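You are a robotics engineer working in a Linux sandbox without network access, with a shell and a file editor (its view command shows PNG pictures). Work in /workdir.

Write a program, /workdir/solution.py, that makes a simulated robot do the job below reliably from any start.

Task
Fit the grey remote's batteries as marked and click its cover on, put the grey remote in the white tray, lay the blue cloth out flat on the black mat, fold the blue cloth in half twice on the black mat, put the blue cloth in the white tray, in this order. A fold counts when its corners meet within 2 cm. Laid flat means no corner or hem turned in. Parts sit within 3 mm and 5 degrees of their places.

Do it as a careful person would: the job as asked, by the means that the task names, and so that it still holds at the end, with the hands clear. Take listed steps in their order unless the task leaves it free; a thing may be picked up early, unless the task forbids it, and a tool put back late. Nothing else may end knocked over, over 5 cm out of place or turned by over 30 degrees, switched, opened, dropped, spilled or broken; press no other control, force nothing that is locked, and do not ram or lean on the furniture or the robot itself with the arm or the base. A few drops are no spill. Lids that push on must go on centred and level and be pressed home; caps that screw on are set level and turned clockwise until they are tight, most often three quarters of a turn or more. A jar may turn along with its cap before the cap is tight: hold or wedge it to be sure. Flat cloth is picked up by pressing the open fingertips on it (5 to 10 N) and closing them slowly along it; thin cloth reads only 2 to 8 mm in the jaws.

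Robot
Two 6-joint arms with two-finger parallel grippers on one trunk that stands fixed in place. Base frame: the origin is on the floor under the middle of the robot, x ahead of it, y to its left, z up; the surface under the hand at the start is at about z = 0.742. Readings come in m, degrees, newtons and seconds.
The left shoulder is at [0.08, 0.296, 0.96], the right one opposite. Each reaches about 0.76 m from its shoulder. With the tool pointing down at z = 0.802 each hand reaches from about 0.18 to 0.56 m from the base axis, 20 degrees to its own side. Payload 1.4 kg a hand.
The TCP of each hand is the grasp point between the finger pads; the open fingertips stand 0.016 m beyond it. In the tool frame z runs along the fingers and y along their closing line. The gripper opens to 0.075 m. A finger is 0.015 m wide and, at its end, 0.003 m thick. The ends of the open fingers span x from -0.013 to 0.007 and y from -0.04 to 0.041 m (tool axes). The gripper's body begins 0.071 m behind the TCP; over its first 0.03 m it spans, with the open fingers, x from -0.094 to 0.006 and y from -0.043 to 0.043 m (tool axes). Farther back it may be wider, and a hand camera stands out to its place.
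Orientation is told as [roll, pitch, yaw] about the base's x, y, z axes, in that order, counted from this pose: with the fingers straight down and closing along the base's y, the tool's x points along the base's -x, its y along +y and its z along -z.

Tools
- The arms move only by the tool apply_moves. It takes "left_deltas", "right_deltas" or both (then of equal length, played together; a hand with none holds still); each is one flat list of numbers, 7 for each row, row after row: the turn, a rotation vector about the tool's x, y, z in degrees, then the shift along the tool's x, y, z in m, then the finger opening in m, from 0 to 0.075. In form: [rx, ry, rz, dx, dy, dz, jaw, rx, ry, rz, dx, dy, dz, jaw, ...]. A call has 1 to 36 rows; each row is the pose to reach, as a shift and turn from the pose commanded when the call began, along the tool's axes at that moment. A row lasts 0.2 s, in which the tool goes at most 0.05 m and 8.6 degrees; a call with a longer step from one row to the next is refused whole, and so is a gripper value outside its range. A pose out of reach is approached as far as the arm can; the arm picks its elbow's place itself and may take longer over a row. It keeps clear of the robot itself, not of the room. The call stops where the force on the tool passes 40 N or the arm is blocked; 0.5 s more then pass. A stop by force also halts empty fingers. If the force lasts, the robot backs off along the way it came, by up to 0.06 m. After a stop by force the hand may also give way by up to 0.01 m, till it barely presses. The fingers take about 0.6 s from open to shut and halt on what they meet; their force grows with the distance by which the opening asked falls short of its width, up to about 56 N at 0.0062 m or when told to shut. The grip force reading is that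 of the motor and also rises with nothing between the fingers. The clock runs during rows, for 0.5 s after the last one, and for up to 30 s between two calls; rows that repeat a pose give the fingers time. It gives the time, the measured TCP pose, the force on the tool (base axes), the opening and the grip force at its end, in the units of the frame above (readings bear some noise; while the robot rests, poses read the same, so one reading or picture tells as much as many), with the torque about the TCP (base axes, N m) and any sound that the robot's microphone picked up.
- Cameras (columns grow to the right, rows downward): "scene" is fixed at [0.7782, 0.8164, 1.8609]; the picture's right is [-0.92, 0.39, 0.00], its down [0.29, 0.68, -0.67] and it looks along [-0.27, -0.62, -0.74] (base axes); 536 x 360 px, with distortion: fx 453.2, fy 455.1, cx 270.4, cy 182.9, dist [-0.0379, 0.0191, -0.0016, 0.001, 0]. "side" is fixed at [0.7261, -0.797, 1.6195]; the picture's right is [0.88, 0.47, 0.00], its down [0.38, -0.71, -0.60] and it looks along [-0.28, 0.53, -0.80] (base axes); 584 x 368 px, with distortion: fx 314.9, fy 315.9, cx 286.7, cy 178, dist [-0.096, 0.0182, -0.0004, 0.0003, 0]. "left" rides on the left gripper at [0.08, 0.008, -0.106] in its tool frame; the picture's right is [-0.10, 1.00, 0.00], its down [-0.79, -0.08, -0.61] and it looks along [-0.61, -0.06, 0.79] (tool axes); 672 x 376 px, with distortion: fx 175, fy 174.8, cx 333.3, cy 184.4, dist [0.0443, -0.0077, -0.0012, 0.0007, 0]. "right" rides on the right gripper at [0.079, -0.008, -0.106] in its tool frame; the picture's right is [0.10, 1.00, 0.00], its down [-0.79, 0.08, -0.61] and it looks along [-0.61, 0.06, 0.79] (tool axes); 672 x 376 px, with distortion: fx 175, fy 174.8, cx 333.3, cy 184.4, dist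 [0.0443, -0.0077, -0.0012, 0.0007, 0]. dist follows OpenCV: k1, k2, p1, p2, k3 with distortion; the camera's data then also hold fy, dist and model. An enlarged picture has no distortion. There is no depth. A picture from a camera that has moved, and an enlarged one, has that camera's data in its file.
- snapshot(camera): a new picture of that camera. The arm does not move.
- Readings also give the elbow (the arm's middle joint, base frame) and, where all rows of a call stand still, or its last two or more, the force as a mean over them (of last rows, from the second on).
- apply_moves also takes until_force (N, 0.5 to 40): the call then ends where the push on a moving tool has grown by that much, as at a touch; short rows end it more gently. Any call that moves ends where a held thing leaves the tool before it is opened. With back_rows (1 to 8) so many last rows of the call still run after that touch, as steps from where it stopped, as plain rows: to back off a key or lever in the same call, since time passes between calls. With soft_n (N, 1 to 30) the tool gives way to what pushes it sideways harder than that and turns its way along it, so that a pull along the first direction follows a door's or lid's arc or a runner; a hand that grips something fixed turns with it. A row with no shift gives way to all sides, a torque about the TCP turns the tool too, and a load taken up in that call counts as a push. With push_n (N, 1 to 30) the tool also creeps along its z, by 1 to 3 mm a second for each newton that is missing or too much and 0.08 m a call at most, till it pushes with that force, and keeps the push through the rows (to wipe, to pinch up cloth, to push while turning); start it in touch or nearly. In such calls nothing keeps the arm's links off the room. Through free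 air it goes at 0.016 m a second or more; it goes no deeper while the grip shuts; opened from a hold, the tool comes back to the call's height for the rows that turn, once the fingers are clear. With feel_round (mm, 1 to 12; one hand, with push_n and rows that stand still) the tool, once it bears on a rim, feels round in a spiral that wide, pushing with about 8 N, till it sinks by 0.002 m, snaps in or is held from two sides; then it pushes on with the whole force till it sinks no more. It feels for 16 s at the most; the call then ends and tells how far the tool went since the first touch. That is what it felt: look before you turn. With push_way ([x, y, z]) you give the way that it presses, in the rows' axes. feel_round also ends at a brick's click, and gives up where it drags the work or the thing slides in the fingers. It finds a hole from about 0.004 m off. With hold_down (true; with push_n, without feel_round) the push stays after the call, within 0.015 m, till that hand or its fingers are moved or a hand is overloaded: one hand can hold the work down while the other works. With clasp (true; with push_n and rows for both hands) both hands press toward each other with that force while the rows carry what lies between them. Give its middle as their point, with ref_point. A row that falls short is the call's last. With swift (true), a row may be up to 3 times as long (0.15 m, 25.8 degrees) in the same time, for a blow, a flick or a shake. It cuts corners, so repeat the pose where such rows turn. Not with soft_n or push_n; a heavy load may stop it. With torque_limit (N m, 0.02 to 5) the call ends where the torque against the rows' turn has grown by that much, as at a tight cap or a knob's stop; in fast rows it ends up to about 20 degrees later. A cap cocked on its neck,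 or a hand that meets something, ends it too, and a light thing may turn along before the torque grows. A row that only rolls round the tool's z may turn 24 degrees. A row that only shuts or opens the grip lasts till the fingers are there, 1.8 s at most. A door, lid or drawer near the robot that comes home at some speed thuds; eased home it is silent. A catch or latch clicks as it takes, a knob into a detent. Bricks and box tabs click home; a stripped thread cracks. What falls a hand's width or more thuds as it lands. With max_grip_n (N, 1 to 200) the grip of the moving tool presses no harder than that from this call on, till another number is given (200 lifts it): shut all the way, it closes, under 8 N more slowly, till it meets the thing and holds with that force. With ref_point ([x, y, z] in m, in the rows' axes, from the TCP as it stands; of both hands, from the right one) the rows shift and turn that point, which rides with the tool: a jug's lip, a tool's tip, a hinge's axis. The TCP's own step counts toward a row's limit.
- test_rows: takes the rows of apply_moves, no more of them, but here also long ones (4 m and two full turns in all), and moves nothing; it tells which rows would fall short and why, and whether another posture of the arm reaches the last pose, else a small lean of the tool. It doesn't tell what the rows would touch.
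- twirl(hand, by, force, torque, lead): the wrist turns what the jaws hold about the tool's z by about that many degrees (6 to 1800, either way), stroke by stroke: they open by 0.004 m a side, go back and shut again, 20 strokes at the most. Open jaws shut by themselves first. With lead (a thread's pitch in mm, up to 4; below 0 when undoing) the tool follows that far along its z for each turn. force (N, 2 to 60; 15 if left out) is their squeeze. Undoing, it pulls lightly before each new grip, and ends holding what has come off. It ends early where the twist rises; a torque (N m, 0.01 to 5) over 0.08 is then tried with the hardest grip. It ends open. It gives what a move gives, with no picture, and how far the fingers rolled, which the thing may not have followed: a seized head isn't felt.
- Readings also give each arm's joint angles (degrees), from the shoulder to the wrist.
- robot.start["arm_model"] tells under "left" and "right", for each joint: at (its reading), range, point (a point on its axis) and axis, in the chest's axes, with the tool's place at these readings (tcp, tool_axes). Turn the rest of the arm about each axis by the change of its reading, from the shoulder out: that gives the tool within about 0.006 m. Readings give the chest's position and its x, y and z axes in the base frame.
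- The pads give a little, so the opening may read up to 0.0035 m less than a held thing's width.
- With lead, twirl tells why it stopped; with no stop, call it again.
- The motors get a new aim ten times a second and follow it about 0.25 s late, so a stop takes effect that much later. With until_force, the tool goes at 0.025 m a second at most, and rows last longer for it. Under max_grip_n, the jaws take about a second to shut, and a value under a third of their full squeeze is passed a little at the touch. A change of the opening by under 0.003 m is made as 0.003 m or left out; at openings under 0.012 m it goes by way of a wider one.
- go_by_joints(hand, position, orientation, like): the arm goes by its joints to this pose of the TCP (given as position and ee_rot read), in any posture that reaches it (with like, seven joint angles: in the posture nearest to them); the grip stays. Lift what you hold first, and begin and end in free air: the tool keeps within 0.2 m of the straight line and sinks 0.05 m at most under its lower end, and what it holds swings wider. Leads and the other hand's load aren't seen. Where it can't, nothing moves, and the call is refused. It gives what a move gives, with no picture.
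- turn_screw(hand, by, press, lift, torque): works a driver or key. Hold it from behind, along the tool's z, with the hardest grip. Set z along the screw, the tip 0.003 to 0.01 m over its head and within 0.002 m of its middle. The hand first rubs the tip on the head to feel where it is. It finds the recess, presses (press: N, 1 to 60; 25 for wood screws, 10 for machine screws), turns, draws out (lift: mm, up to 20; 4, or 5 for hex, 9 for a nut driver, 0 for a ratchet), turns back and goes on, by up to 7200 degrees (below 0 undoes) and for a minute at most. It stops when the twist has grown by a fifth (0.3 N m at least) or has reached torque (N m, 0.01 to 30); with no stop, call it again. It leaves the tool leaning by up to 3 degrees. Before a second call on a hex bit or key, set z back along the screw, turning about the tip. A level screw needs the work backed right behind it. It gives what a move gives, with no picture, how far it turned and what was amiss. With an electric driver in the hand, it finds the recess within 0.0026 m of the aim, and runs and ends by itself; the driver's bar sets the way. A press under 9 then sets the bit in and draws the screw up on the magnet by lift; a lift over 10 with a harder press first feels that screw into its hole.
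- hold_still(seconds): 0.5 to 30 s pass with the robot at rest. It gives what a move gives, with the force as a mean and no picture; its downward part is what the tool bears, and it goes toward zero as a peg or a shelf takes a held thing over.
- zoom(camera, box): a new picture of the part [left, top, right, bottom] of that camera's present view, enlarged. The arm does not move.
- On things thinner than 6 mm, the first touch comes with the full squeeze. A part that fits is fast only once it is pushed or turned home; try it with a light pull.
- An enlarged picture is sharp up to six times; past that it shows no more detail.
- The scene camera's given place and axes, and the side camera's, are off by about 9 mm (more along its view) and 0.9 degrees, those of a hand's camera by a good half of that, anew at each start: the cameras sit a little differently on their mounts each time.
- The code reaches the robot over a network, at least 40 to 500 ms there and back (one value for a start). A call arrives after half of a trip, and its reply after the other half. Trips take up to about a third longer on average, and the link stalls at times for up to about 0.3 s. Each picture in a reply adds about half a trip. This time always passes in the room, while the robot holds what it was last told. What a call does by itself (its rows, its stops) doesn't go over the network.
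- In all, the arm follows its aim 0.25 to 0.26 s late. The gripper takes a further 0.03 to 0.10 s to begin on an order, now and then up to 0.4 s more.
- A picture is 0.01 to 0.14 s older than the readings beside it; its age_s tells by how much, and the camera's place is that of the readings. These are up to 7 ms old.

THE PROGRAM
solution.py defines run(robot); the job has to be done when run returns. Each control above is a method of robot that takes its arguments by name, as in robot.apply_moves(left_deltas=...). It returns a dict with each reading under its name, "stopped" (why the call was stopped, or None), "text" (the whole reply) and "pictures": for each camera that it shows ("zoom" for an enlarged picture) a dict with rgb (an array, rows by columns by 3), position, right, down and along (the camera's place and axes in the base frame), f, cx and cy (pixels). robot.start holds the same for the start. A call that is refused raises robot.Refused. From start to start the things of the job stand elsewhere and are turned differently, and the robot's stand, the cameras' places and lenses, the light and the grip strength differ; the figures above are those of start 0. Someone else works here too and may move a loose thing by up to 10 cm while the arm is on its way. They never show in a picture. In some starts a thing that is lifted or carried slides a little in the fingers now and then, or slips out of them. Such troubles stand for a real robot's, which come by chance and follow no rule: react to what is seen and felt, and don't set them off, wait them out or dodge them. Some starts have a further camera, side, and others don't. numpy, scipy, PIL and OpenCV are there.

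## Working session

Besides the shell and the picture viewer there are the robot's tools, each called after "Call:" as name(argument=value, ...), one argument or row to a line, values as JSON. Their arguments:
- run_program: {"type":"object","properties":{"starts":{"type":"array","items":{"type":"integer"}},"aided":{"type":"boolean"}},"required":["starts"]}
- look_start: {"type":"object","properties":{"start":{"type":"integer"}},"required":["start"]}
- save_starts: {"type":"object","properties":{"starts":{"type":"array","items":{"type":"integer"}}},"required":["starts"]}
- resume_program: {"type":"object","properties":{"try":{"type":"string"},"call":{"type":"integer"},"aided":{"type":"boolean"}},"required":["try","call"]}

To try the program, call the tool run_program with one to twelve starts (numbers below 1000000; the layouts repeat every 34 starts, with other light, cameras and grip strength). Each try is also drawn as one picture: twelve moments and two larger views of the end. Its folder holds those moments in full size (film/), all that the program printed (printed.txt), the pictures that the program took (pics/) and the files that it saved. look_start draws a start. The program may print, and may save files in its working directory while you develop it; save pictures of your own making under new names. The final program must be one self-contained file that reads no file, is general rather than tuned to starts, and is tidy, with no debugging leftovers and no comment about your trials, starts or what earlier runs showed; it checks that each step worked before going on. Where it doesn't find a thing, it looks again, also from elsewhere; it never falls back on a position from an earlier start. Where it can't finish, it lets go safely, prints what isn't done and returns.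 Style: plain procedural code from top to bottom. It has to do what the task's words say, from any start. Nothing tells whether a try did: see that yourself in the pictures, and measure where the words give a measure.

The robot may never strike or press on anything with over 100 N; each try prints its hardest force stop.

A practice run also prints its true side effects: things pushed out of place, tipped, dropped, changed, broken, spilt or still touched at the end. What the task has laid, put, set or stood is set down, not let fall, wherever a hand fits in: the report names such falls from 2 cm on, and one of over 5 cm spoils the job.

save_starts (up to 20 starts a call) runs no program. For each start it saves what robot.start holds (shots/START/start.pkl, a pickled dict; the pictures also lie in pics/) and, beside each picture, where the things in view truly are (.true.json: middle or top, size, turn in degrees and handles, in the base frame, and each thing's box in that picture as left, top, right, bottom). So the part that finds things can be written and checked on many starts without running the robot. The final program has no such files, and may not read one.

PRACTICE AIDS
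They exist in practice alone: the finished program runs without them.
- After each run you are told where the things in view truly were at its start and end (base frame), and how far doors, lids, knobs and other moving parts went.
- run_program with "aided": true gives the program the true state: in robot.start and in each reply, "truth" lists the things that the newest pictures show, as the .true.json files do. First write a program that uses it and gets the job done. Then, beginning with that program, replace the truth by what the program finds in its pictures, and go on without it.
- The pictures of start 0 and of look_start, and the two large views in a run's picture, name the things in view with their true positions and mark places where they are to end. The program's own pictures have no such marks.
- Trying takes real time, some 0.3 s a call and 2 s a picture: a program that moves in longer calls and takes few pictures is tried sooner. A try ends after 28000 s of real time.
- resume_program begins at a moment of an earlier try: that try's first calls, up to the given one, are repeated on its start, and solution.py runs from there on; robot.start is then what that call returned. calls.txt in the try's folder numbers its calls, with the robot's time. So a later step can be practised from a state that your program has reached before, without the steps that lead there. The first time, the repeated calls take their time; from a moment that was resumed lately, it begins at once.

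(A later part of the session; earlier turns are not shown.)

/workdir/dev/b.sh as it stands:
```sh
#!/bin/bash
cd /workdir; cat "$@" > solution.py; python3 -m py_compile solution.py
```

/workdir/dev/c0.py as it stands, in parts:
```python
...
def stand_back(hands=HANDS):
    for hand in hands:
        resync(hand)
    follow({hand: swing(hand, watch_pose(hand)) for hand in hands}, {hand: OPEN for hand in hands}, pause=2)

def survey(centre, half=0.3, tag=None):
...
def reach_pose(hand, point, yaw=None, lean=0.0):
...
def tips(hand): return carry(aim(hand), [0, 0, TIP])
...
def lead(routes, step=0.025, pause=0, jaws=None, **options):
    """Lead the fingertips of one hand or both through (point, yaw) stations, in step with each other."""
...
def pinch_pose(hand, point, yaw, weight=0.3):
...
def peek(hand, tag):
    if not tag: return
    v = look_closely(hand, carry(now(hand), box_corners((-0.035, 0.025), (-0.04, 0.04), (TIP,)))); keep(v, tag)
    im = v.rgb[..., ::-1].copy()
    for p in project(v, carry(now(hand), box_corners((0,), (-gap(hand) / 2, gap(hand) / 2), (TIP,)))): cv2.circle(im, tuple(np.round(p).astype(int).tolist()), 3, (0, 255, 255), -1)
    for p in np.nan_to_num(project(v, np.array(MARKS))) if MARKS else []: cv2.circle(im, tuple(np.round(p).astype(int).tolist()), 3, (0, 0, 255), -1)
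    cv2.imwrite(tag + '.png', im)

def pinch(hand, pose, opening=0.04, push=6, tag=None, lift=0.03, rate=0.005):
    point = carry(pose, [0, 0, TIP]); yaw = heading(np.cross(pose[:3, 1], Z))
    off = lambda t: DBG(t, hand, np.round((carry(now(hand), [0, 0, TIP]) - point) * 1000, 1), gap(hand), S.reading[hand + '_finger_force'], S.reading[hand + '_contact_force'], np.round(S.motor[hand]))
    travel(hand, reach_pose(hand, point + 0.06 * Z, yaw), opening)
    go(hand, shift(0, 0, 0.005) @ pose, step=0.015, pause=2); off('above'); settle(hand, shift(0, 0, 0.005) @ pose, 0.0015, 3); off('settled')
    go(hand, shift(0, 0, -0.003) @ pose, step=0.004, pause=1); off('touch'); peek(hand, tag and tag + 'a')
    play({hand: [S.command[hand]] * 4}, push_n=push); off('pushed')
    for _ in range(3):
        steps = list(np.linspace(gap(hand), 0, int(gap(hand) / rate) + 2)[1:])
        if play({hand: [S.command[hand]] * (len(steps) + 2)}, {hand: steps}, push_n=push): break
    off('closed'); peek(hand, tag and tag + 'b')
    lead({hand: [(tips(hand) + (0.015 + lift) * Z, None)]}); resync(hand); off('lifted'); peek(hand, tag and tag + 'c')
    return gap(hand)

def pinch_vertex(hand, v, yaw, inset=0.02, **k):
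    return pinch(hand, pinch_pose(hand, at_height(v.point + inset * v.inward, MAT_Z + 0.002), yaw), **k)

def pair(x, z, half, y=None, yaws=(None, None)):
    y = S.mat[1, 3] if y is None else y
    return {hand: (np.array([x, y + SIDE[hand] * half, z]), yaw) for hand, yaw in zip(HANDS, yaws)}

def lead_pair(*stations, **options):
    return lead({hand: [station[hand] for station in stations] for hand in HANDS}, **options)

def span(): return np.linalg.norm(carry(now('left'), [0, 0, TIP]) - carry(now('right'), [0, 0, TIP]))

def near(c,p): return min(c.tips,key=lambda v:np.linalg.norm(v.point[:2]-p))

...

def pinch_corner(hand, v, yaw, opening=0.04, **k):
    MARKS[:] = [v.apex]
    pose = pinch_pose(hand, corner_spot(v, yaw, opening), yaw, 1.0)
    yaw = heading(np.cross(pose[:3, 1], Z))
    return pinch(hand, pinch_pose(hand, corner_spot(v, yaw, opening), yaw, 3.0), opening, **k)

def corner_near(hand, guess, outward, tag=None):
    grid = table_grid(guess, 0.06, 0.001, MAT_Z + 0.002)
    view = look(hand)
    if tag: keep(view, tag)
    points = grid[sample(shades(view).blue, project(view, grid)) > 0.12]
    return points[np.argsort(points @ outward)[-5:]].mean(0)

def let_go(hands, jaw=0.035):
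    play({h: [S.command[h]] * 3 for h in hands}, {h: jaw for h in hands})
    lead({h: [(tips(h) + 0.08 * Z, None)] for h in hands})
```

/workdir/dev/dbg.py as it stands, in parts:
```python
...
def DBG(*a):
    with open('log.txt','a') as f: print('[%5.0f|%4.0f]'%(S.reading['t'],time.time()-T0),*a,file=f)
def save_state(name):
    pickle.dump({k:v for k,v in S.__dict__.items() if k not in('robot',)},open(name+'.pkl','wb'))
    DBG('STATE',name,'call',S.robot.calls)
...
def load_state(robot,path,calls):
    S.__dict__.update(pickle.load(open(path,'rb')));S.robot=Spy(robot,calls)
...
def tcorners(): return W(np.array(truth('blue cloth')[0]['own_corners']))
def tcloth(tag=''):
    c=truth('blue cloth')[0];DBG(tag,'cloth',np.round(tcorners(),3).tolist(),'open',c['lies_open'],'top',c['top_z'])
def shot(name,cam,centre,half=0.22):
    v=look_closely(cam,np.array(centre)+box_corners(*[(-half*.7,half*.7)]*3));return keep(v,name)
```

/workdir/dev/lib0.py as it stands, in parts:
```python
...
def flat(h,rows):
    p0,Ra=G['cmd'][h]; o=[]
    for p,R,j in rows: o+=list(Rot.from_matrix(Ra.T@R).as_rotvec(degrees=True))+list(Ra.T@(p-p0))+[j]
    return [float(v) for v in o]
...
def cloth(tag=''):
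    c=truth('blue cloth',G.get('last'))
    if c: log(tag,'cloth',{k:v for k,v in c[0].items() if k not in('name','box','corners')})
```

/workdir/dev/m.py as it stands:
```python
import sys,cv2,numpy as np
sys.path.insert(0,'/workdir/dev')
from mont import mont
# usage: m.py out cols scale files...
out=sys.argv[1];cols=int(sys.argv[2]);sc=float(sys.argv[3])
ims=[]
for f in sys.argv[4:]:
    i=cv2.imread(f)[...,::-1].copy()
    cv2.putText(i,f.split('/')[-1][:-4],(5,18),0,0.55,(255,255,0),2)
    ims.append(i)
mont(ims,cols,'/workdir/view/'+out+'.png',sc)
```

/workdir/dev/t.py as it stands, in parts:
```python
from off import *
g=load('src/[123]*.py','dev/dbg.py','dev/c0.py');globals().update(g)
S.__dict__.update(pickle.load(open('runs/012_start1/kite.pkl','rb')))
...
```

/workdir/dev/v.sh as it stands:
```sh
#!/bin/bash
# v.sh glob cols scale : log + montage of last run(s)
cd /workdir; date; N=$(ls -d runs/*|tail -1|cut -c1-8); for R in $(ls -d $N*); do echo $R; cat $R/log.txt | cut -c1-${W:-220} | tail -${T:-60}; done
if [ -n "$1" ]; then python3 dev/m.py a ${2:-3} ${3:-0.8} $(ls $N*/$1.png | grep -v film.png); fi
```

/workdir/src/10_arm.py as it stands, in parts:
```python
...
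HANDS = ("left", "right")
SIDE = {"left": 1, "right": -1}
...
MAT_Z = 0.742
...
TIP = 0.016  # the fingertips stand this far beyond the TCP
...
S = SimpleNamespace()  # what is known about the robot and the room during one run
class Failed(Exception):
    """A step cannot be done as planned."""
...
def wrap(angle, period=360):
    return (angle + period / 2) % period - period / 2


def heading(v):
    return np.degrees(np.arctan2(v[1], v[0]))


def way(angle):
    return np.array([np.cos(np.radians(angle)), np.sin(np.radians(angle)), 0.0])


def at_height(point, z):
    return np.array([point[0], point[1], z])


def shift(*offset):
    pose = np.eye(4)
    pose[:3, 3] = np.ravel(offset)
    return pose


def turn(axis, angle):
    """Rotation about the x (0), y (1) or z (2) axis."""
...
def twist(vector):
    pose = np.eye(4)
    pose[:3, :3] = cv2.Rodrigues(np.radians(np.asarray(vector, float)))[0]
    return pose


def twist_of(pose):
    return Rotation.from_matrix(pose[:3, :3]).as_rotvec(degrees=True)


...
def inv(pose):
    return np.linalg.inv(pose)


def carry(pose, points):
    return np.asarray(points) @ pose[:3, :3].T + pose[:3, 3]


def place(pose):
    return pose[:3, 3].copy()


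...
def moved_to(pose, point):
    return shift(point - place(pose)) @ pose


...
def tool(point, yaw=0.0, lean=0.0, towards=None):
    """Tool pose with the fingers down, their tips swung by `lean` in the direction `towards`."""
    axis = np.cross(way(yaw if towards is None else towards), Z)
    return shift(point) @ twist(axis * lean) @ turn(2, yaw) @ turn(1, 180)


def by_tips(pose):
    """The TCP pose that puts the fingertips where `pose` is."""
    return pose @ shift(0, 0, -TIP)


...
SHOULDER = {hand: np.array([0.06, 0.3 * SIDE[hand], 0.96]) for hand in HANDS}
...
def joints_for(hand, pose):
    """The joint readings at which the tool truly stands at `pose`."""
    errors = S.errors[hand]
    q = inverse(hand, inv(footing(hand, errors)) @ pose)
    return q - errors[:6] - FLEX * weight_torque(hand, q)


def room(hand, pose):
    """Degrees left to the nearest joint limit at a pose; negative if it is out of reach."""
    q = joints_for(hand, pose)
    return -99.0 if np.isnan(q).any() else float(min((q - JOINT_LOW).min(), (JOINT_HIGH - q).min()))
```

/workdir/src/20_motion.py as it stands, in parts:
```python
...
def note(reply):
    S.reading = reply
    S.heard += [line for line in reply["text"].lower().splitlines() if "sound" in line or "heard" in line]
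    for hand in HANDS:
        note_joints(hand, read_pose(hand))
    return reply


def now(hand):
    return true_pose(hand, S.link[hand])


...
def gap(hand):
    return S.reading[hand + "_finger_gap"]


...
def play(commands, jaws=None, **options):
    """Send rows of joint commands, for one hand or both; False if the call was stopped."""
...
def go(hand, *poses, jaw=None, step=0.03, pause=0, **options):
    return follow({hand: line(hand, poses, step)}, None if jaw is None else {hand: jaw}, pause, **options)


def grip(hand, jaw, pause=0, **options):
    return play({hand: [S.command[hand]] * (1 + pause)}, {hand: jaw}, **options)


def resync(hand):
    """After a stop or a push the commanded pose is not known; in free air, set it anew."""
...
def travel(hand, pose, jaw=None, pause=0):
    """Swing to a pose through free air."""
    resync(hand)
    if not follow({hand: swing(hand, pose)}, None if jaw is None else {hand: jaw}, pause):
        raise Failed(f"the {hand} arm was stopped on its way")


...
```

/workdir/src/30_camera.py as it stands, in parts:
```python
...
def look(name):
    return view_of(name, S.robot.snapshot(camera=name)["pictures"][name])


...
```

View /workdir/view/a.png

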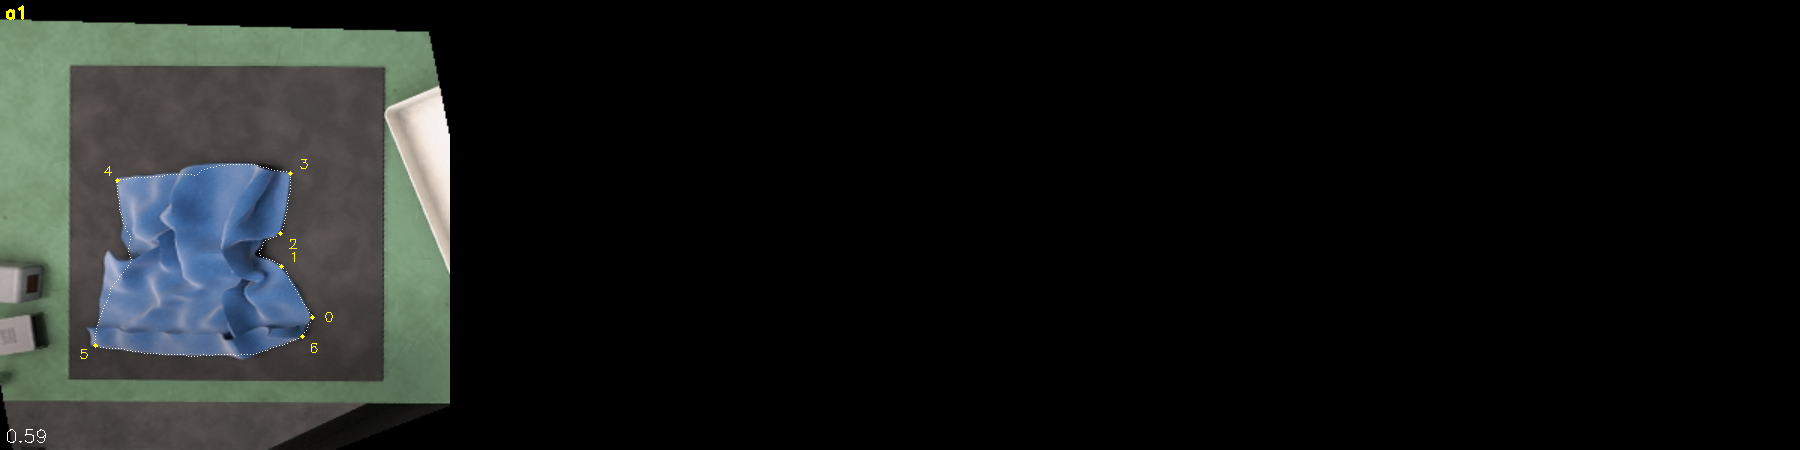

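```bash
cd /workdir; python3 - <<'EOF'
p='dev/c0.py';s=open(p).read()
a=s.index('def pinch(hand');b=s.index('def pinch_vertex')
s=s[:a]+'''def pinch(hand, pose, opening=0.05, push=7, tag=None, lift=0.015):
    point = carry(pose, [0, 0, TIP]); yaw = heading(np.cross(pose[:3, 1], Z)); log = []
    off = lambda t: log.append((t, np.round((carry(now(hand), [0, 0, TIP]) - point) * 1000).tolist(), gap(hand), S.reading[hand + '_finger_force']))
    travel(hand, reach_pose(hand, point + 0.06 * Z, yaw), opening)
    go(hand, shift(0, 0, 0.006) @ pose, step=0.015, pause=1)
    go(hand, shift(0, 0, -0.003) @ pose, step=0.005, pause=1); off('touch'); peek(hand, tag and tag + 'a')
    play({hand: [S.command[hand]] * 3}, push_n=push)
    for _ in range(3):
        steps = [*np.arange(gap(hand) - 0.006, 0.008, -0.006), 0]
        if play({hand: [S.command[hand]] * len(steps)}, {hand: steps}, push_n=push, max_grip_n=200): break
    off('closed')
    grip(hand, 0, max_grip_n=45); off('firm'); peek(hand, tag and tag + 'b')
    lead({hand: [(tips(hand) + lift * Z, None)]}); resync(hand); off('lifted'); peek(hand, tag and tag + 'c')
    DBG('PINCH', hand, opening, log)
    return gap(hand)

'''+s[b:]
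s=s.replace("def pinch_corner(hand, v, yaw, opening=0.04, **k):","def pinch_corner(hand, v, yaw, opening=0.05, **k):")
s+='''
def get_corner(hand, v, yaw, **k):
    for opening in (0.05, 0.06, 0.07):
        if pinch_corner(hand, v, yaw, opening, **k) > 0.001: return True
        lead({hand: [(tips(hand) + 0.05 * Z, None)]}, jaws={hand: 0.075}, pause=2)
        v.apex = corner_near(hand, v.apex, -v.inward)
    raise Failed('no grip')
'''
open(p,'w').write(s)
EOF
cat > dev/e7.py <<'EOF'
@guard
def run(robot):
    load_state(robot,'/workdir/runs/017_start1/flat.pkl',180); look('scene')
    m=place(S.mat);c=survey(m)
    L,R=near(c,[.7,.2]),near(c,[.7,-.3])
    get_corner('left',L,45);get_corner('right',R,-45)
    d=span()/2;DBG(d)
    lead_pair(pair(0.42,0.95,d),pair(0.3,1.08,d),pair(0.26,1.08,d),pause=3)
    DBG(span());tcloth()
    lead_pair(pair(0.27,1.04,d),pair(0.50,0.79,d),pair(0.575,0.75,d),pause=1)
    let_go(HANDS);stand_back();c=survey(m,tag='r1');tcloth();save_state('flat')
    L,R=near(c,[.2,.2]),near(c,[.2,-.3])
    get_corner('left',L,-45,tag='p');get_corner('right',R,45)
    d=span()/2;DBG(d)
    lead_pair(pair(0.36,0.95,d),pair(0.33,1.08,d),pair(0.27,1.08,d),pause=3)
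    lead_pair(pair(0.28,1.04,d),pair(0.53,0.85,d),pair(0.55,0.83,d),pause=1);tcloth();shot('r2','scene',m,0.25)
    lead_pair(pair(0.46,0.86,d),pair(0.38,0.80,d),pause=2);tcloth();shot('r3','scene',m,0.25)
    K={h:corner_near(h,np.array([.3,m[1]+SIDE[h]*.155,0]),way(180-45*SIDE[h]),'r4'+h) for h in HANDS};DBG(K)
    lead({h:[(at_height(K[h]+way(-45*SIDE[h])*.029,MAT_Z+.008),None)] for h in HANDS},step=.015,pause=2);tcloth()
    let_go(HANDS);stand_back();c=survey(m,tag='r5');tcloth();save_state('half');shot('r6','scene',c.middle,0.2)
EOF
dev/b.sh src/[123]*.py dev/dbg.py dev/c0.py dev/e7.py
```

```text
(no output)
```

Call:
resume_program(
  try="runs/017_start1",
  call=180,
  aided=true,
)

```text
start 1: the program ran to its end; ended at 365 s after 65 calls; force stops 0; side effects: none; picture: runs/020_start1/film.png
truly, at the start (base frame, m): grey remote middle [0.362, 0.299, 0.751], turned -94.0 degrees; red battery middle [0.269, 0.489, 0.747], turned 28.0 degrees; red battery middle [0.223, 0.281, 0.747], turned -67.0 degrees; battery cover middle [0.288, 0.243, 0.746], turned -81.0 degrees; white tray top [0.485, -0.418, 0.744], turned -67.0 degrees; blue cloth middle [0.549, 0.351, 0.757], its own corners [[0.447, 0.368, 0.741], [0.49, 0.269, 0.741], [0.627, 0.377, 0.741], [0.498, 0.445, 0.747]], 30% lying open; black mat top [0.436, -0.03, 0.742], turned -90.0 degrees; battery rest middle [0.269, 0.35, 0.745], turned -90.0 degrees
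truly, at the end (base frame, m): grey remote middle [0.362, 0.299, 0.751], turned -94.0 degrees; red battery middle [0.269, 0.489, 0.747], turned 28.0 degrees; red battery middle [0.223, 0.281, 0.747], turned -67.0 degrees; battery cover middle [0.288, 0.243, 0.746], turned -81.0 degrees; white tray top [0.485, -0.418, 0.744], turned -67.0 degrees; blue cloth middle [0.417, -0.026, 0.746], its own corners [[0.353, 0.121, 0.746], [0.348, 0.129, 0.747], [0.341, -0.182, 0.749], [0.335, -0.158, 0.744]], 48% lying open; black mat top [0.436, -0.03, 0.742], turned -90.0 degrees; battery rest middle [0.269, 0.35, 0.745], turned -90.0 degrees; white tray middle [0.485, -0.418, 0.752], turned -67.0 degrees
```

```bash
cd /workdir; W=300 dev/v.sh '[pqr]*' 4 0.6
```

```text
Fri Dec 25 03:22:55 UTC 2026
runs/020_start1
[  282|  23] PINCH left 0.05 [('touch', [-1.0, -1.0, -0.0], 0.0495, 0.0), ('closed', [1.0, -2.0, -1.0], 0.0018, 55.8), ('firm', [1.0, -2.0, -1.0], 0.0018, 55.8), ('lifted', [1.0, -1.0, 9.0], 0.002, 56.3)]
[  297|  67] PINCH right 0.05 [('touch', [0.0, 1.0, -0.0], 0.05, 0.1), ('closed', [12.0, 12.0, -1.0], 0.002, 56.6), ('firm', [12.0, 12.0, -1.0], 0.002, 56.5), ('lifted', [11.0, 13.0, 1.0], 0.002, 56.6)]
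[  297|  67] 0.12713368112664739
[  302|  83] 0.25600982314215853
[  302|  83]  cloth [[0.273, 0.115, 0.808], [0.278, 0.106, 1.089], [0.266, -0.189, 1.097], [0.215, -0.182, 0.815]] open 0.15 top 1.099
[  316| 112] r1 area 0.97 [(0, [0.578, -0.184], 68, 1.7, 0.45), (1, [0.593, 0.098], 86, 2.1, 0.23), (2, [0.29, 0.123], 96, 1.9, 0.15), (3, [0.276, -0.186], 88, 1.3, 0.25)]
[  316| 112]  cloth [[0.292, 0.125, 0.744], [0.596, 0.098, 0.744], [0.575, -0.194, 0.747], [0.276, -0.192, 0.749]] open 0.94 top 0.761
[  316| 112] STATE flat call 210
[  329| 142] PINCH left 0.05 [('touch', [-2.0, 2.0, -2.0], 0.0502, 0.1), ('closed', [-3.0, 2.0, -2.0], 0.0022, 53.6), ('firm', [-3.0, 2.0, -2.0], 0.0022, 54.4), ('lifted', [-4.0, 2.0, 12.0], 0.0022, 54.2)]
[  345| 182] PINCH right 0.05 [('touch', [-2.0, -3.0, -1.0], 0.0491, 0.0), ('closed', [-10.0, 4.0, -1.0], 0.0031, 13.6), ('firm', [-10.0, 4.0, -1.0], 0.002, 55.8), ('lifted', [-13.0, 2.0, 11.0], 0.002, 56.8)]
[  345| 182] 0.13006075685915192
[  355| 205]  cloth [[0.533, 0.092, 0.821], [0.35, 0.111, 0.749], [0.343, -0.199, 0.752], [0.538, -0.184, 0.815]] open 0.7 top 0.845
[  357| 211]  cloth [[0.361, 0.096, 0.797], [0.35, 0.111, 0.749], [0.342, -0.199, 0.751], [0.366, -0.182, 0.782]] open 0.48 top 0.812
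[  357| 214] {'left': array([0.3538, 0.1097, 0.744 ]), 'right': array([ 0.3438, -0.1969,  0.744 ])}
[  359| 218]  cloth [[0.355, 0.1, 0.748], [0.349, 0.112, 0.747], [0.342, -0.199, 0.749], [0.344, -0.177, 0.745]] open 0.48 top 0.764
[  364| 227] r5 area 0.49 [(0, [0.479, -0.205], 90, 1.0, 0.19), (1, [0.503, 0.104], 82, 4.4, 0.18), (2, [0.351, 0.109], 81, 2.7, 0.14), (3, [0.345, -0.198], 99, 4.5, 0.14)]
[  364| 227]  cloth [[0.355, 0.104, 0.746], [0.35, 0.112, 0.747], [0.342, -0.199, 0.749], [0.336, -0.175, 0.744]] open 0.48 top 0.763
[  364| 227] STATE half call 244
```

View /workdir/view/a.png

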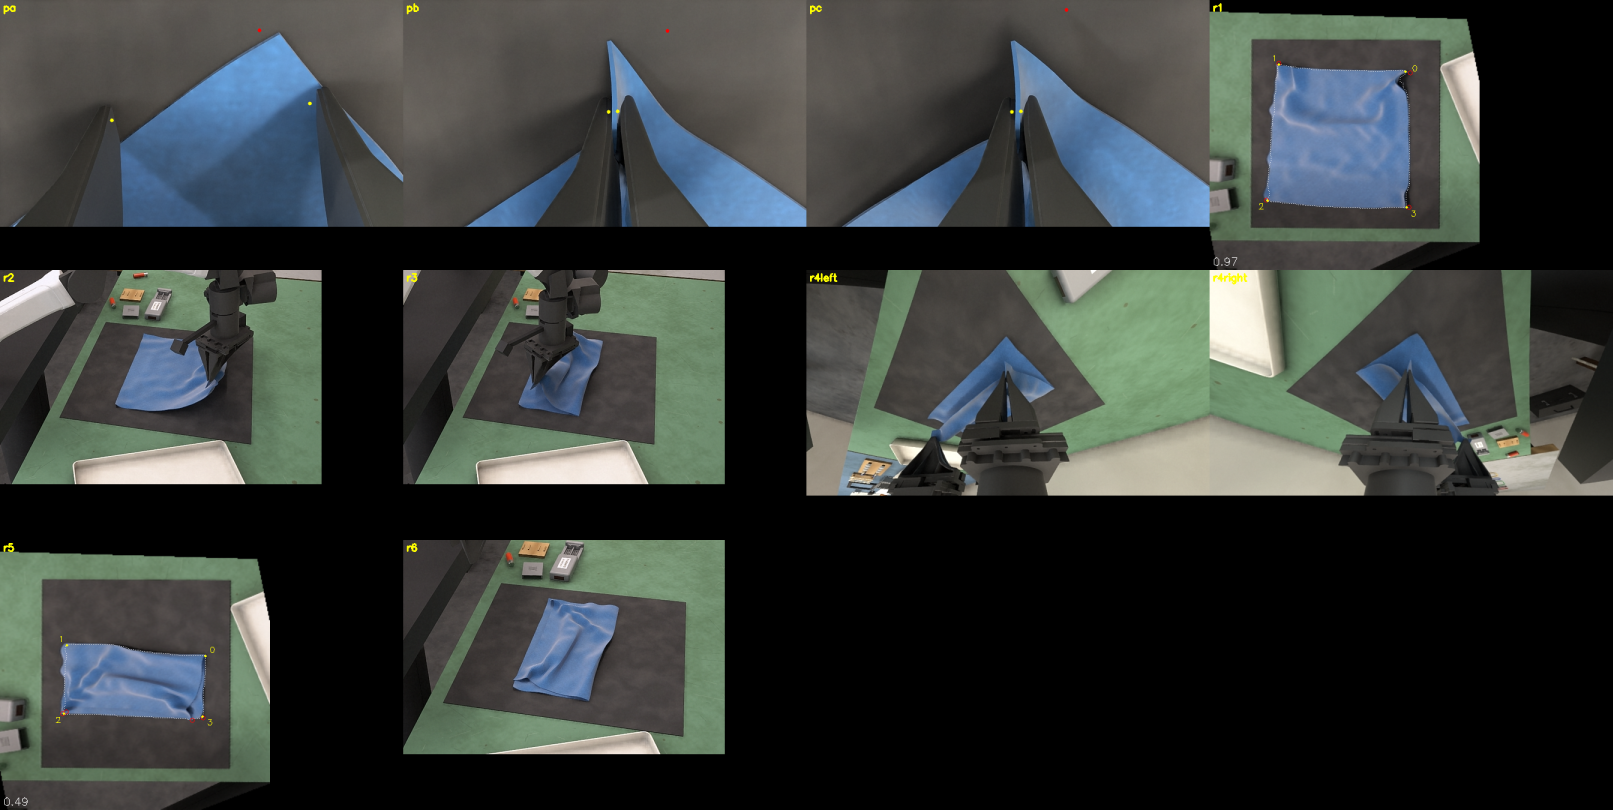

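```bash
cd /workdir
cat > dev/e7.py <<'EOF'
@guard
def run(robot):
    load_state(robot,'/workdir/runs/020_start1/half.pkl',244); look('scene')
    m=place(S.mat);c=survey(m);h='right'
    F,N=near(c,[.7,-.3]),near(c,[.2,-.3]);e=(F.apex+N.apex)/2;DBG(e)
    p=at_height(e+[0,0.02,0],MAT_Z+.003)
    pinch(h,pinch_pose(h,p,0,3),0.05,tag='p');tcloth()
    x=e[0];P=lambda y,z:(np.array([x,y,z]),None)
    lead({h:[P(-.13,.85)]},pause=2);shot('r0','scene',at_height(m,.8),0.25);tcloth()
    lead({h:[P(-.1,.95),P(-.12,1.08),P(-.2,1.08)]},pause=3);shot('r1','scene',at_height(m,.9),0.25);tcloth()
    lead({h:[P(-.19,1.04),P(.06,.85),P(.08,.83)]},pause=1);shot('r2','scene',m,0.25);tcloth()
    y=tcorners()[:2,1].mean()
    lead({h:[P(y+.13,.86),P(y+.06,.81),P(y+.025,.756)]},pause=2);shot('r3','scene',m,0.25);tcloth()
    let_go([h],0.04);stand_back();c=survey(m,tag='r5');tcloth();save_state('quarter');shot('r6','scene',c.middle,0.15)
EOF
dev/b.sh src/[123]*.py dev/dbg.py dev/c0.py dev/e7.py
```

```text
(no output)
```

Call:
resume_program(
  try="runs/020_start1",
  call=244,
  aided=true,
)

```text
start 1: the program ran to its end; ended at 402 s after 32 calls; force stops 0; side effects: none; picture: runs/021_start1/film.png
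truly, at the start (base frame, m): grey remote middle [0.362, 0.299, 0.751], turned -94.0 degrees; red battery middle [0.269, 0.489, 0.747], turned 28.0 degrees; red battery middle [0.223, 0.281, 0.747], turned -67.0 degrees; battery cover middle [0.288, 0.243, 0.746], turned -81.0 degrees; white tray top [0.485, -0.418, 0.744], turned -67.0 degrees; blue cloth middle [0.549, 0.351, 0.757], its own corners [[0.447, 0.368, 0.741], [0.49, 0.269, 0.741], [0.627, 0.377, 0.741], [0.498, 0.445, 0.747]], 30% lying open; black mat top [0.436, -0.03, 0.742], turned -90.0 degrees; battery rest middle [0.269, 0.35, 0.745], turned -90.0 degrees
truly, at the end (base frame, m): grey remote middle [0.362, 0.299, 0.751], turned -94.0 degrees; red battery middle [0.269, 0.489, 0.747], turned 28.0 degrees; red battery middle [0.223, 0.281, 0.747], turned -67.0 degrees; battery cover middle [0.288, 0.243, 0.746], turned -81.0 degrees; white tray top [0.485, -0.418, 0.744], turned -67.0 degrees; blue cloth middle [0.414, -0.089, 0.751], its own corners [[0.353, -0.165, 0.749], [0.375, -0.17, 0.743], [0.343, -0.163, 0.751], [0.333, -0.159, 0.743]], 26% lying open; black mat top [0.436, -0.03, 0.742], turned -90.0 degrees; battery rest middle [0.269, 0.35, 0.745], turned -90.0 degrees; white tray middle [0.485, -0.418, 0.752], turned -67.0 degrees
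```

```bash
cd /workdir; W=300 dev/v.sh '[pqr]*' 4 0.6
```

```text
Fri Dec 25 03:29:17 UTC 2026
runs/021_start1
[  364| 197] [ 0.41   -0.2024  0.744 ]
[  382| 226] PINCH right 0.05 [('touch', [1.0, 1.0, -1.0], 0.0508, 0.0), ('closed', [1.0, 10.0, -2.0], 0.009, 11.0), ('firm', [1.0, 10.0, -2.0], 0.0058, 43.9), ('lifted', [3.0, 6.0, 11.0], 0.0056, 43.0)]
[  382| 226]  cloth [[0.354, 0.103, 0.746], [0.349, 0.111, 0.748], [0.35, -0.198, 0.756], [0.332, -0.184, 0.755]] open 0.46 top 0.776
[  384| 232]  cloth [[0.354, 0.103, 0.746], [0.349, 0.112, 0.746], [0.357, -0.161, 0.851], [0.337, -0.152, 0.838]] open 0.4 top 0.869
[  388| 240]  cloth [[0.402, -0.184, 0.784], [0.417, -0.202, 0.783], [0.372, -0.238, 1.057], [0.355, -0.235, 1.047]] open 0.08 top 1.113
[  392| 250]  cloth [[0.355, -0.181, 0.75], [0.376, -0.187, 0.743], [0.368, 0.036, 0.819], [0.351, 0.032, 0.824]] open 0.4 top 0.854
[  396| 259]  cloth [[0.354, -0.181, 0.75], [0.376, -0.187, 0.743], [0.346, -0.181, 0.751], [0.334, -0.177, 0.744]] open 0.26 top 0.784
[  401| 266] r5 area 0.24 [(0, [0.379, -0.188], 150, 7.1, 0.51), (1, [0.47, -0.182], 116, 1.4, 0.55), (2, [0.505, -0.147], 96, 2.0, 0.33), (3, [0.487, -0.047], 103, 3.0, 0.64), (4, [0.332, -0.038], 92, 2.9, 0.35), (5, [0.335, -0.174], 126, 8.1, 0.31)]
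[  401| 266]  cloth [[0.354, -0.182, 0.749], [0.376, -0.187, 0.743], [0.344, -0.18, 0.751], [0.334, -0.176, 0.743]] open 0.26 top 0.784
[  401| 266] STATE quarter call 275
```

View /workdir/view/a.png

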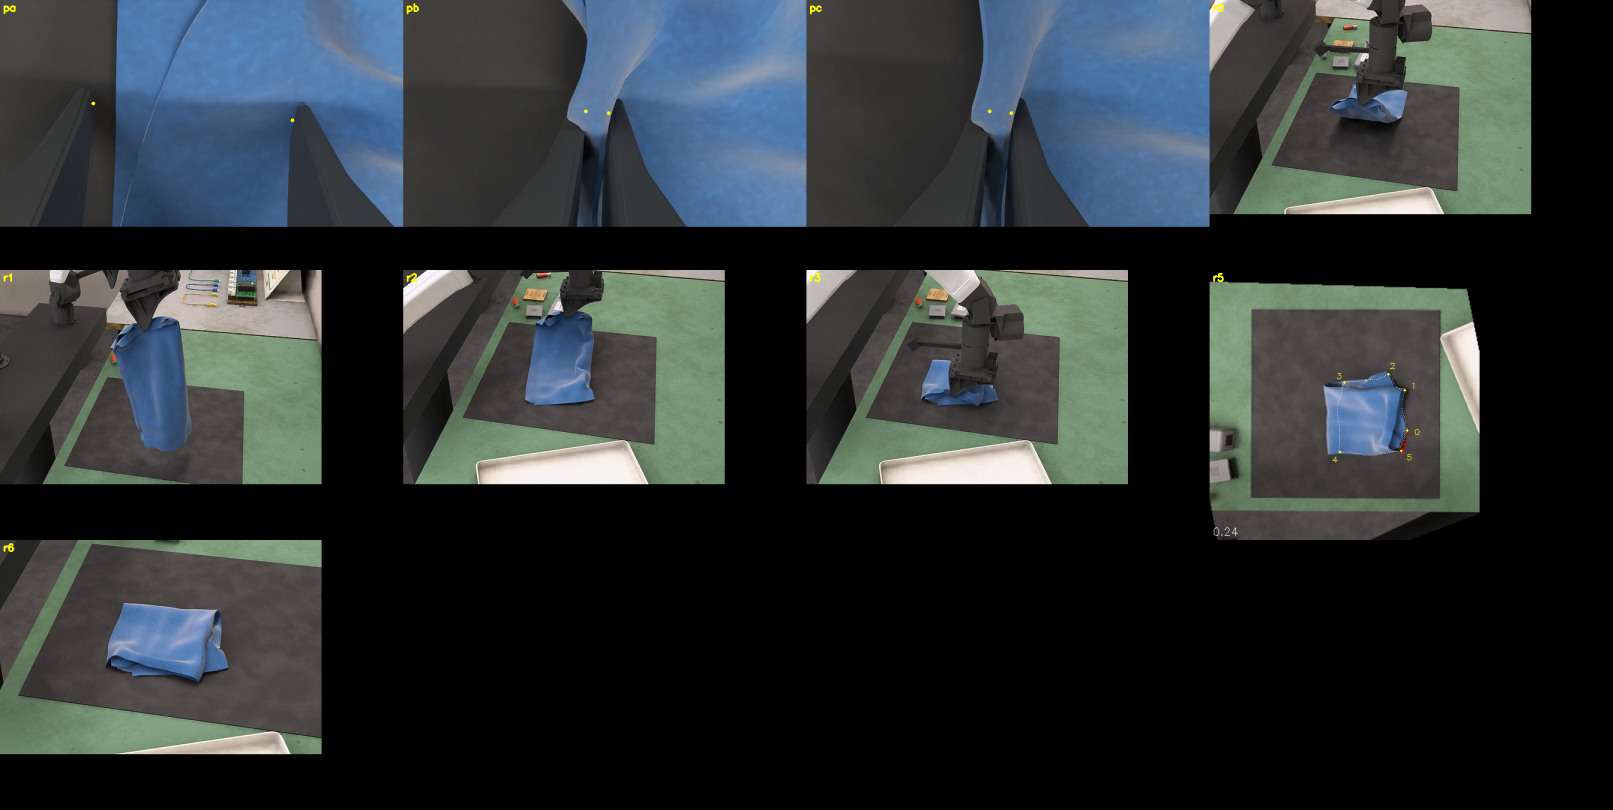

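```bash
cd /workdir; cat > dev/e7.py <<'EOF'
@guard
def run(robot):
    load_state(robot,'/workdir/runs/020_start1/half.pkl',244); look('scene')
    m=place(S.mat);c=survey(m);h='right'
    F,N=near(c,[.7,-.3]),near(c,[.2,-.3]);e=(F.apex+N.apex)/2
    F,N=near(c,[.7,.3]),near(c,[.2,.3]);s=(F.apex+N.apex)/2;DBG(s,e)
    p=at_height(s+[0,-0.012,0],MAT_Z+.003)
    pose=pinch_pose(h,p,0,3);DBG(twist_of(pose@inv(tool(p))))
    pinch(h,pose,0.04,tag='p',lift=.005);tcloth()
    R=moved_to(pose,np.zeros(3));q=e+[0,.005,0]
    P=lambda f,z,a:by_tips(shift(at_height(p+(q-p)*f,MAT_Z+z))@turn(0,a)@R)
    go(h,P(.05,.03,5),P(.2,.08,20),P(.45,.11,40),pause=1);shot('r1','scene',m,0.2)
    go(h,P(.7,.09,50),P(.9,.05,50),P(1,.018,50),pause=2,step=.02);shot('r2','scene',m,0.2);tcloth();peek(h,'r3')
    grip(h,.015,pause=2);tcloth();peek(h,'r4')
    go(h,P(1.1,.022,50),P(1.15,.08,45),step=.015)
    stand_back();c=survey(m,tag='r5');tcloth();save_state('quarter');shot('r6','scene',c.middle,0.15)
EOF
dev/b.sh src/[123]*.py dev/dbg.py dev/c0.py dev/e7.py
```

```text
(no output)
```

Call:
resume_program(
  try="runs/020_start1",
  call=244,
  aided=true,
)

```text
start 1: the program ran to its end; ended at 401 s after 30 calls; force stops 0; side effects: none; picture: runs/022_start1/film.png
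truly, at the start (base frame, m): grey remote middle [0.362, 0.299, 0.751], turned -94.0 degrees; red battery middle [0.269, 0.489, 0.747], turned 28.0 degrees; red battery middle [0.223, 0.281, 0.747], turned -67.0 degrees; battery cover middle [0.288, 0.243, 0.746], turned -81.0 degrees; white tray top [0.485, -0.418, 0.744], turned -67.0 degrees; blue cloth middle [0.549, 0.351, 0.757], its own corners [[0.447, 0.368, 0.741], [0.49, 0.269, 0.741], [0.627, 0.377, 0.741], [0.498, 0.445, 0.747]], 30% lying open; black mat top [0.436, -0.03, 0.742], turned -90.0 degrees; battery rest middle [0.269, 0.35, 0.745], turned -90.0 degrees
truly, at the end (base frame, m): grey remote middle [0.362, 0.299, 0.751], turned -94.0 degrees; red battery middle [0.269, 0.489, 0.747], turned 28.0 degrees; red battery middle [0.223, 0.281, 0.747], turned -67.0 degrees; battery cover middle [0.288, 0.243, 0.746], turned -81.0 degrees; white tray top [0.485, -0.418, 0.744], turned -67.0 degrees; blue cloth middle [0.404, -0.097, 0.751], its own corners [[0.339, -0.205, 0.754], [0.317, -0.017, 0.743], [0.34, -0.182, 0.747], [0.319, -0.149, 0.743]], 29% lying open; black mat top [0.436, -0.03, 0.742], turned -90.0 degrees; battery rest middle [0.269, 0.35, 0.745], turned -90.0 degrees; white tray middle [0.485, -0.418, 0.752], turned -67.0 degrees
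```

```bash
cd /workdir; W=300 dev/v.sh '[pqr]*' 4 0.6
```

```text
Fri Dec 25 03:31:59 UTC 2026
runs/022_start1
[  364|   3] [0.4279 0.1091 0.744 ] [ 0.4103 -0.2023  0.744 ]
[  364|   3] [ -0.5896 -23.9951  -2.7738]
[  388|  56] PINCH right 0.04 [('touch', [-0.0, 1.0, 2.0], 0.04, 0.0), ('closed', [7.0, 1.0, 1.0], 0.0025, 18.6), ('firm', [7.0, 1.0, 1.0], 0.0022, 56.2), ('lifted', [9.0, 2.0, 8.0], 0.0022, 56.1)]
[  388|  56]  cloth [[0.4, 0.134, 0.754], [0.351, 0.112, 0.75], [0.342, -0.199, 0.75], [0.328, -0.167, 0.743]] open 0.48 top 0.771
[  393|  72]  cloth [[0.342, -0.196, 0.777], [0.319, -0.034, 0.743], [0.342, -0.199, 0.749], [0.32, -0.166, 0.743]] open 0.28 top 0.788
[  395|  76]  cloth [[0.341, -0.212, 0.768], [0.319, -0.034, 0.743], [0.342, -0.199, 0.748], [0.32, -0.166, 0.743]] open 0.29 top 0.787
[  400|  82] r5 area 0.27 [(0, [0.479, -0.205], 90, 1.0, 0.23), (1, [0.493, -0.072], 100, 0.8, 0.56), (2, [0.348, -0.014], 103, 0.7, 0.64), (3, [0.324, -0.043], 114, 1.1, 0.28), (4, [0.321, -0.164], 118, 1.1, 0.12), (5, [0.343, -0.214], 92, 3.5, 0.32)]
[  400|  82]  cloth [[0.34, -0.222, 0.754], [0.319, -0.034, 0.743], [0.341, -0.199, 0.747], [0.32, -0.166, 0.743]] open 0.29 top 0.785
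[  400|  82] STATE quarter call 273
```

View /workdir/view/a.png

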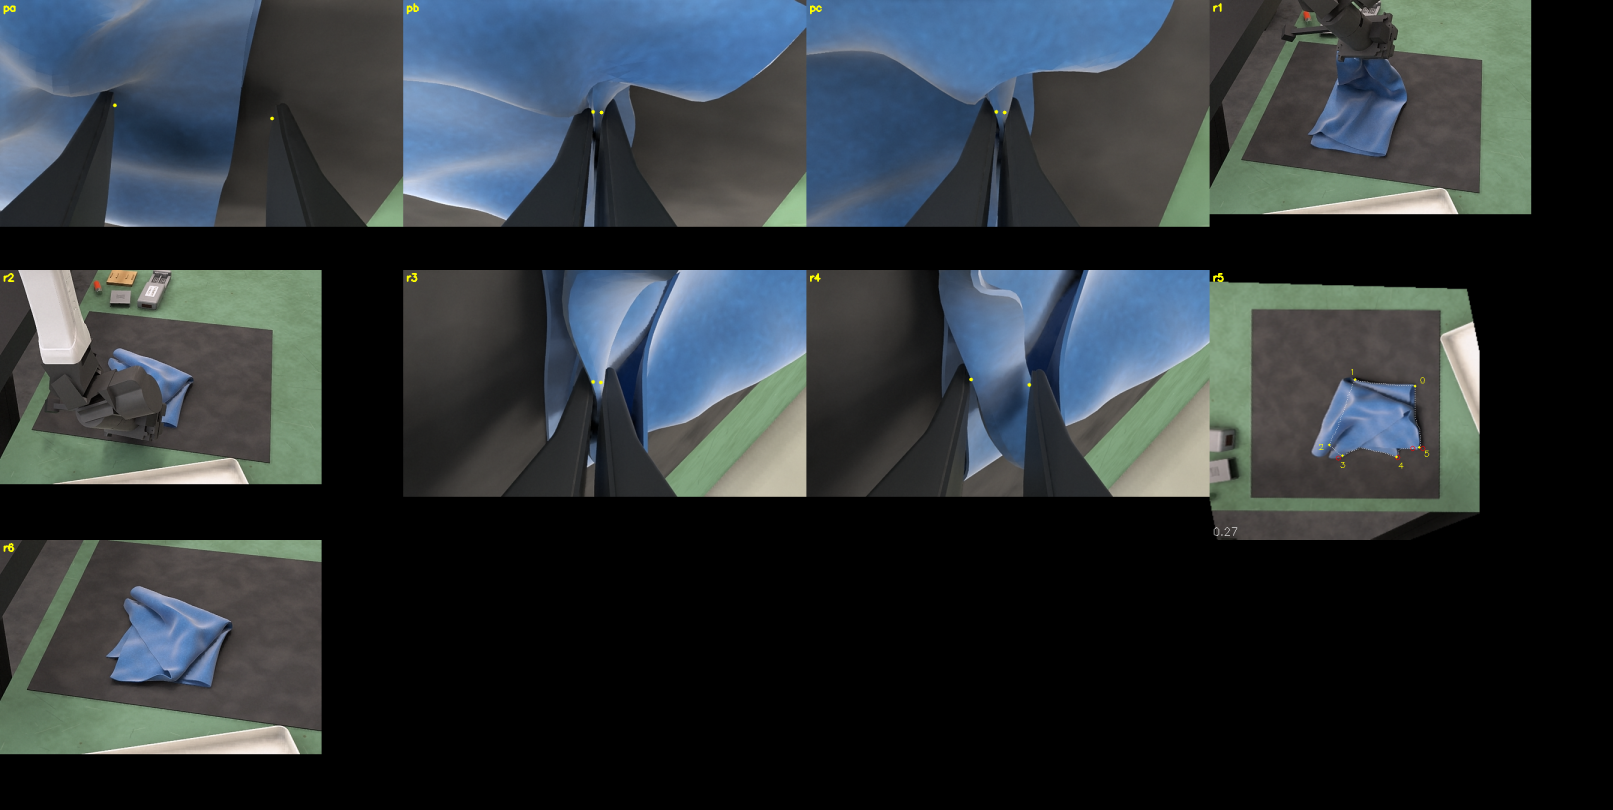

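```bash
cd /workdir; cat >> dev/c0.py <<'EOF'

def raw(hand, rows, **options):
    deltas = [float(v) for step, jaw in rows for v in (*twist_of(step), *place(step), jaw)]
    reply = note(S.robot.apply_moves(**{hand + "_deltas": deltas}, **options))
    S.jaw[hand], S.command[hand], S.goal[hand] = rows[-1][1], S.motor[hand].copy(), S.link[hand].copy()
    S.unsure.add(hand)
    return not reply["stopped"]

def scoop(hand, edge, inward, opening=0.05, tilt=4, outside=0.008, pin=1.0, push=7, tag=None, lift=0.012):
    """Outer finger on the mat beyond the edge, inner finger on the cloth."""
    azimuth = heading(edge - SHOULDER[hand])
    yaw = min((heading(inward) + 90, heading(inward) - 90), key=lambda a: abs(wrap(a - azimuth)))
    outer = at_height(edge - outside * inward, MAT_Z)
    for lean in range(0, 42, 3):
        pose = by_tips(shift(outer) @ twist(np.cross(inward, Z) * tilt) @ tool(inward * opening / 2, yaw, lean))
        if room(hand, pose) > 5 and joints_for(hand, pose)[2] > 35: break
    point = carry(pose, [0, 0, TIP]); log = []
    off = lambda t: log.append((t, np.round((carry(now(hand), [0, 0, TIP]) - point) * 1000).tolist(), gap(hand), S.reading[hand + '_finger_force']))
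    travel(hand, reach_pose(hand, point + 0.06 * Z, yaw), opening)
    go(hand, shift(0, 0, 0.01) @ pose, step=0.015, pause=1)
    go(hand, shift(0, 0, -0.002) @ pose, step=0.005, pause=1); off('touch'); peek(hand, tag and tag + 'a')
    play({hand: [S.command[hand]] * 3}, push_n=push); off('push')
    local = pose[:3, :3].T @ inward
    for _ in range(3):
        start = gap(hand)
        if raw(hand, [(shift(local * pin * (start - jaw) / 2), jaw) for jaw in (*np.arange(start - 0.005, 0.008, -0.005), 0)], push_n=push, max_grip_n=50): break
    off('closed'); peek(hand, tag and tag + 'b')
    lead({hand: [(tips(hand) + lift * Z, None)]}); resync(hand); off('lifted')
    DBG('SCOOP', hand, opening, tilt, pin, 'lean', lean, log)
    return pose
EOF
cat > dev/e7.py <<'EOF'
@guard
def run(robot):
    load_state(robot,'/workdir/runs/020_start1/half.pkl',244); look('scene')
    m=place(S.mat);c=survey(m);tcloth()
    F,N=near(c,[.7,-.3]),near(c,[.2,-.3]);e=(F.apex+N.apex)/2
    F,N=near(c,[.7,.3]),near(c,[.2,.3]);s=(F.apex+N.apex)/2
    for h,p,d,t in(('left',s,-Y,'p'),('right',e,Y,'q')):
        scoop(h,p,d,tag=t);lead({h:[(tips(h)+.04*Z+.02*d,None)]},pause=1);peek(h,t+'c');tcloth()
        lead({h:[(at_height(p+.02*d,.752),None)]});let_go([h],.03);stand_back([h]);shot(t+'d','scene',c.middle,.2);tcloth()
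EOF
dev/b.sh src/[123]*.py dev/dbg.py dev/c0.py dev/e7.py
```

```text
(no output)
```

Call:
resume_program(
  try="runs/020_start1",
  call=244,
  aided=true,
)

```text
start 1: the program ran to its end; ended at 402 s after 37 calls; force stops 0; side effects: none; picture: runs/023_start1/film.png
truly, at the start (base frame, m): grey remote middle [0.362, 0.299, 0.751], turned -94.0 degrees; red battery middle [0.269, 0.489, 0.747], turned 28.0 degrees; red battery middle [0.223, 0.281, 0.747], turned -67.0 degrees; battery cover middle [0.288, 0.243, 0.746], turned -81.0 degrees; white tray top [0.485, -0.418, 0.744], turned -67.0 degrees; blue cloth middle [0.549, 0.351, 0.757], its own corners [[0.447, 0.368, 0.741], [0.49, 0.269, 0.741], [0.627, 0.377, 0.741], [0.498, 0.445, 0.747]], 30% lying open; black mat top [0.436, -0.03, 0.742], turned -90.0 degrees; battery rest middle [0.269, 0.35, 0.745], turned -90.0 degrees
truly, at the end (base frame, m): grey remote middle [0.362, 0.299, 0.751], turned -94.0 degrees; red battery middle [0.269, 0.489, 0.747], turned 28.0 degrees; red battery middle [0.223, 0.281, 0.747], turned -67.0 degrees; battery cover middle [0.288, 0.243, 0.746], turned -81.0 degrees; white tray top [0.485, -0.418, 0.744], turned -67.0 degrees; blue cloth middle [0.414, -0.027, 0.746], its own corners [[0.371, 0.14, 0.747], [0.351, 0.128, 0.752], [0.349, -0.184, 0.747], [0.32, -0.163, 0.743]], 48% lying open; black mat top [0.436, -0.03, 0.742], turned -90.0 degrees; battery rest middle [0.269, 0.35, 0.745], turned -90.0 degrees; white tray middle [0.485, -0.418, 0.752], turned -67.0 degrees
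```

```bash
cd /workdir; W=300 dev/v.sh '[pqr]*' 4 0.55
```

```text
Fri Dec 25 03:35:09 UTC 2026
runs/023_start1
[  364|   4]  cloth [[0.355, 0.104, 0.746], [0.35, 0.112, 0.747], [0.342, -0.199, 0.749], [0.336, -0.175, 0.744]] open 0.48 top 0.763
[  376|  25] SCOOP left 0.05 4 1.0 lean 0 [('touch', [-1.0, 0.0, -0.0], 0.0509, 0.1), ('push', [-1.0, 0.0, -0.0], 0.0509, 0.1), ('closed', [-11.0, -9.0, -0.0], 0.0022, 55.7), ('lifted', [-11.0, -9.0, 9.0], 0.0022, 55.4)]
[  377|  29]  cloth [[0.387, 0.1, 0.806], [0.355, 0.093, 0.783], [0.342, -0.199, 0.75], [0.331, -0.17, 0.743]] open 0.43 top 0.817
[  384|  39]  cloth [[0.375, 0.127, 0.743], [0.353, 0.112, 0.752], [0.342, -0.199, 0.75], [0.331, -0.17, 0.743]] open 0.48 top 0.766
[  394|  61] SCOOP right 0.05 4 1.0 lean 0 [('touch', [-2.0, 0.0, 0.0], 0.0509, 0.1), ('push', [-3.0, -0.0, 0.0], 0.0508, 0.0), ('closed', [-10.0, 8.0, 2.0], 0.0023, 46.8), ('lifted', [-13.0, 7.0, 10.0], 0.0023, 46.6)]
[  395|  64]  cloth [[0.373, 0.123, 0.747], [0.353, 0.112, 0.752], [0.351, -0.178, 0.8], [0.331, -0.177, 0.772]] open 0.44 top 0.815
[  402|  73]  cloth [[0.373, 0.123, 0.747], [0.353, 0.111, 0.752], [0.35, -0.201, 0.747], [0.321, -0.18, 0.743]] open 0.48 top 0.764
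```

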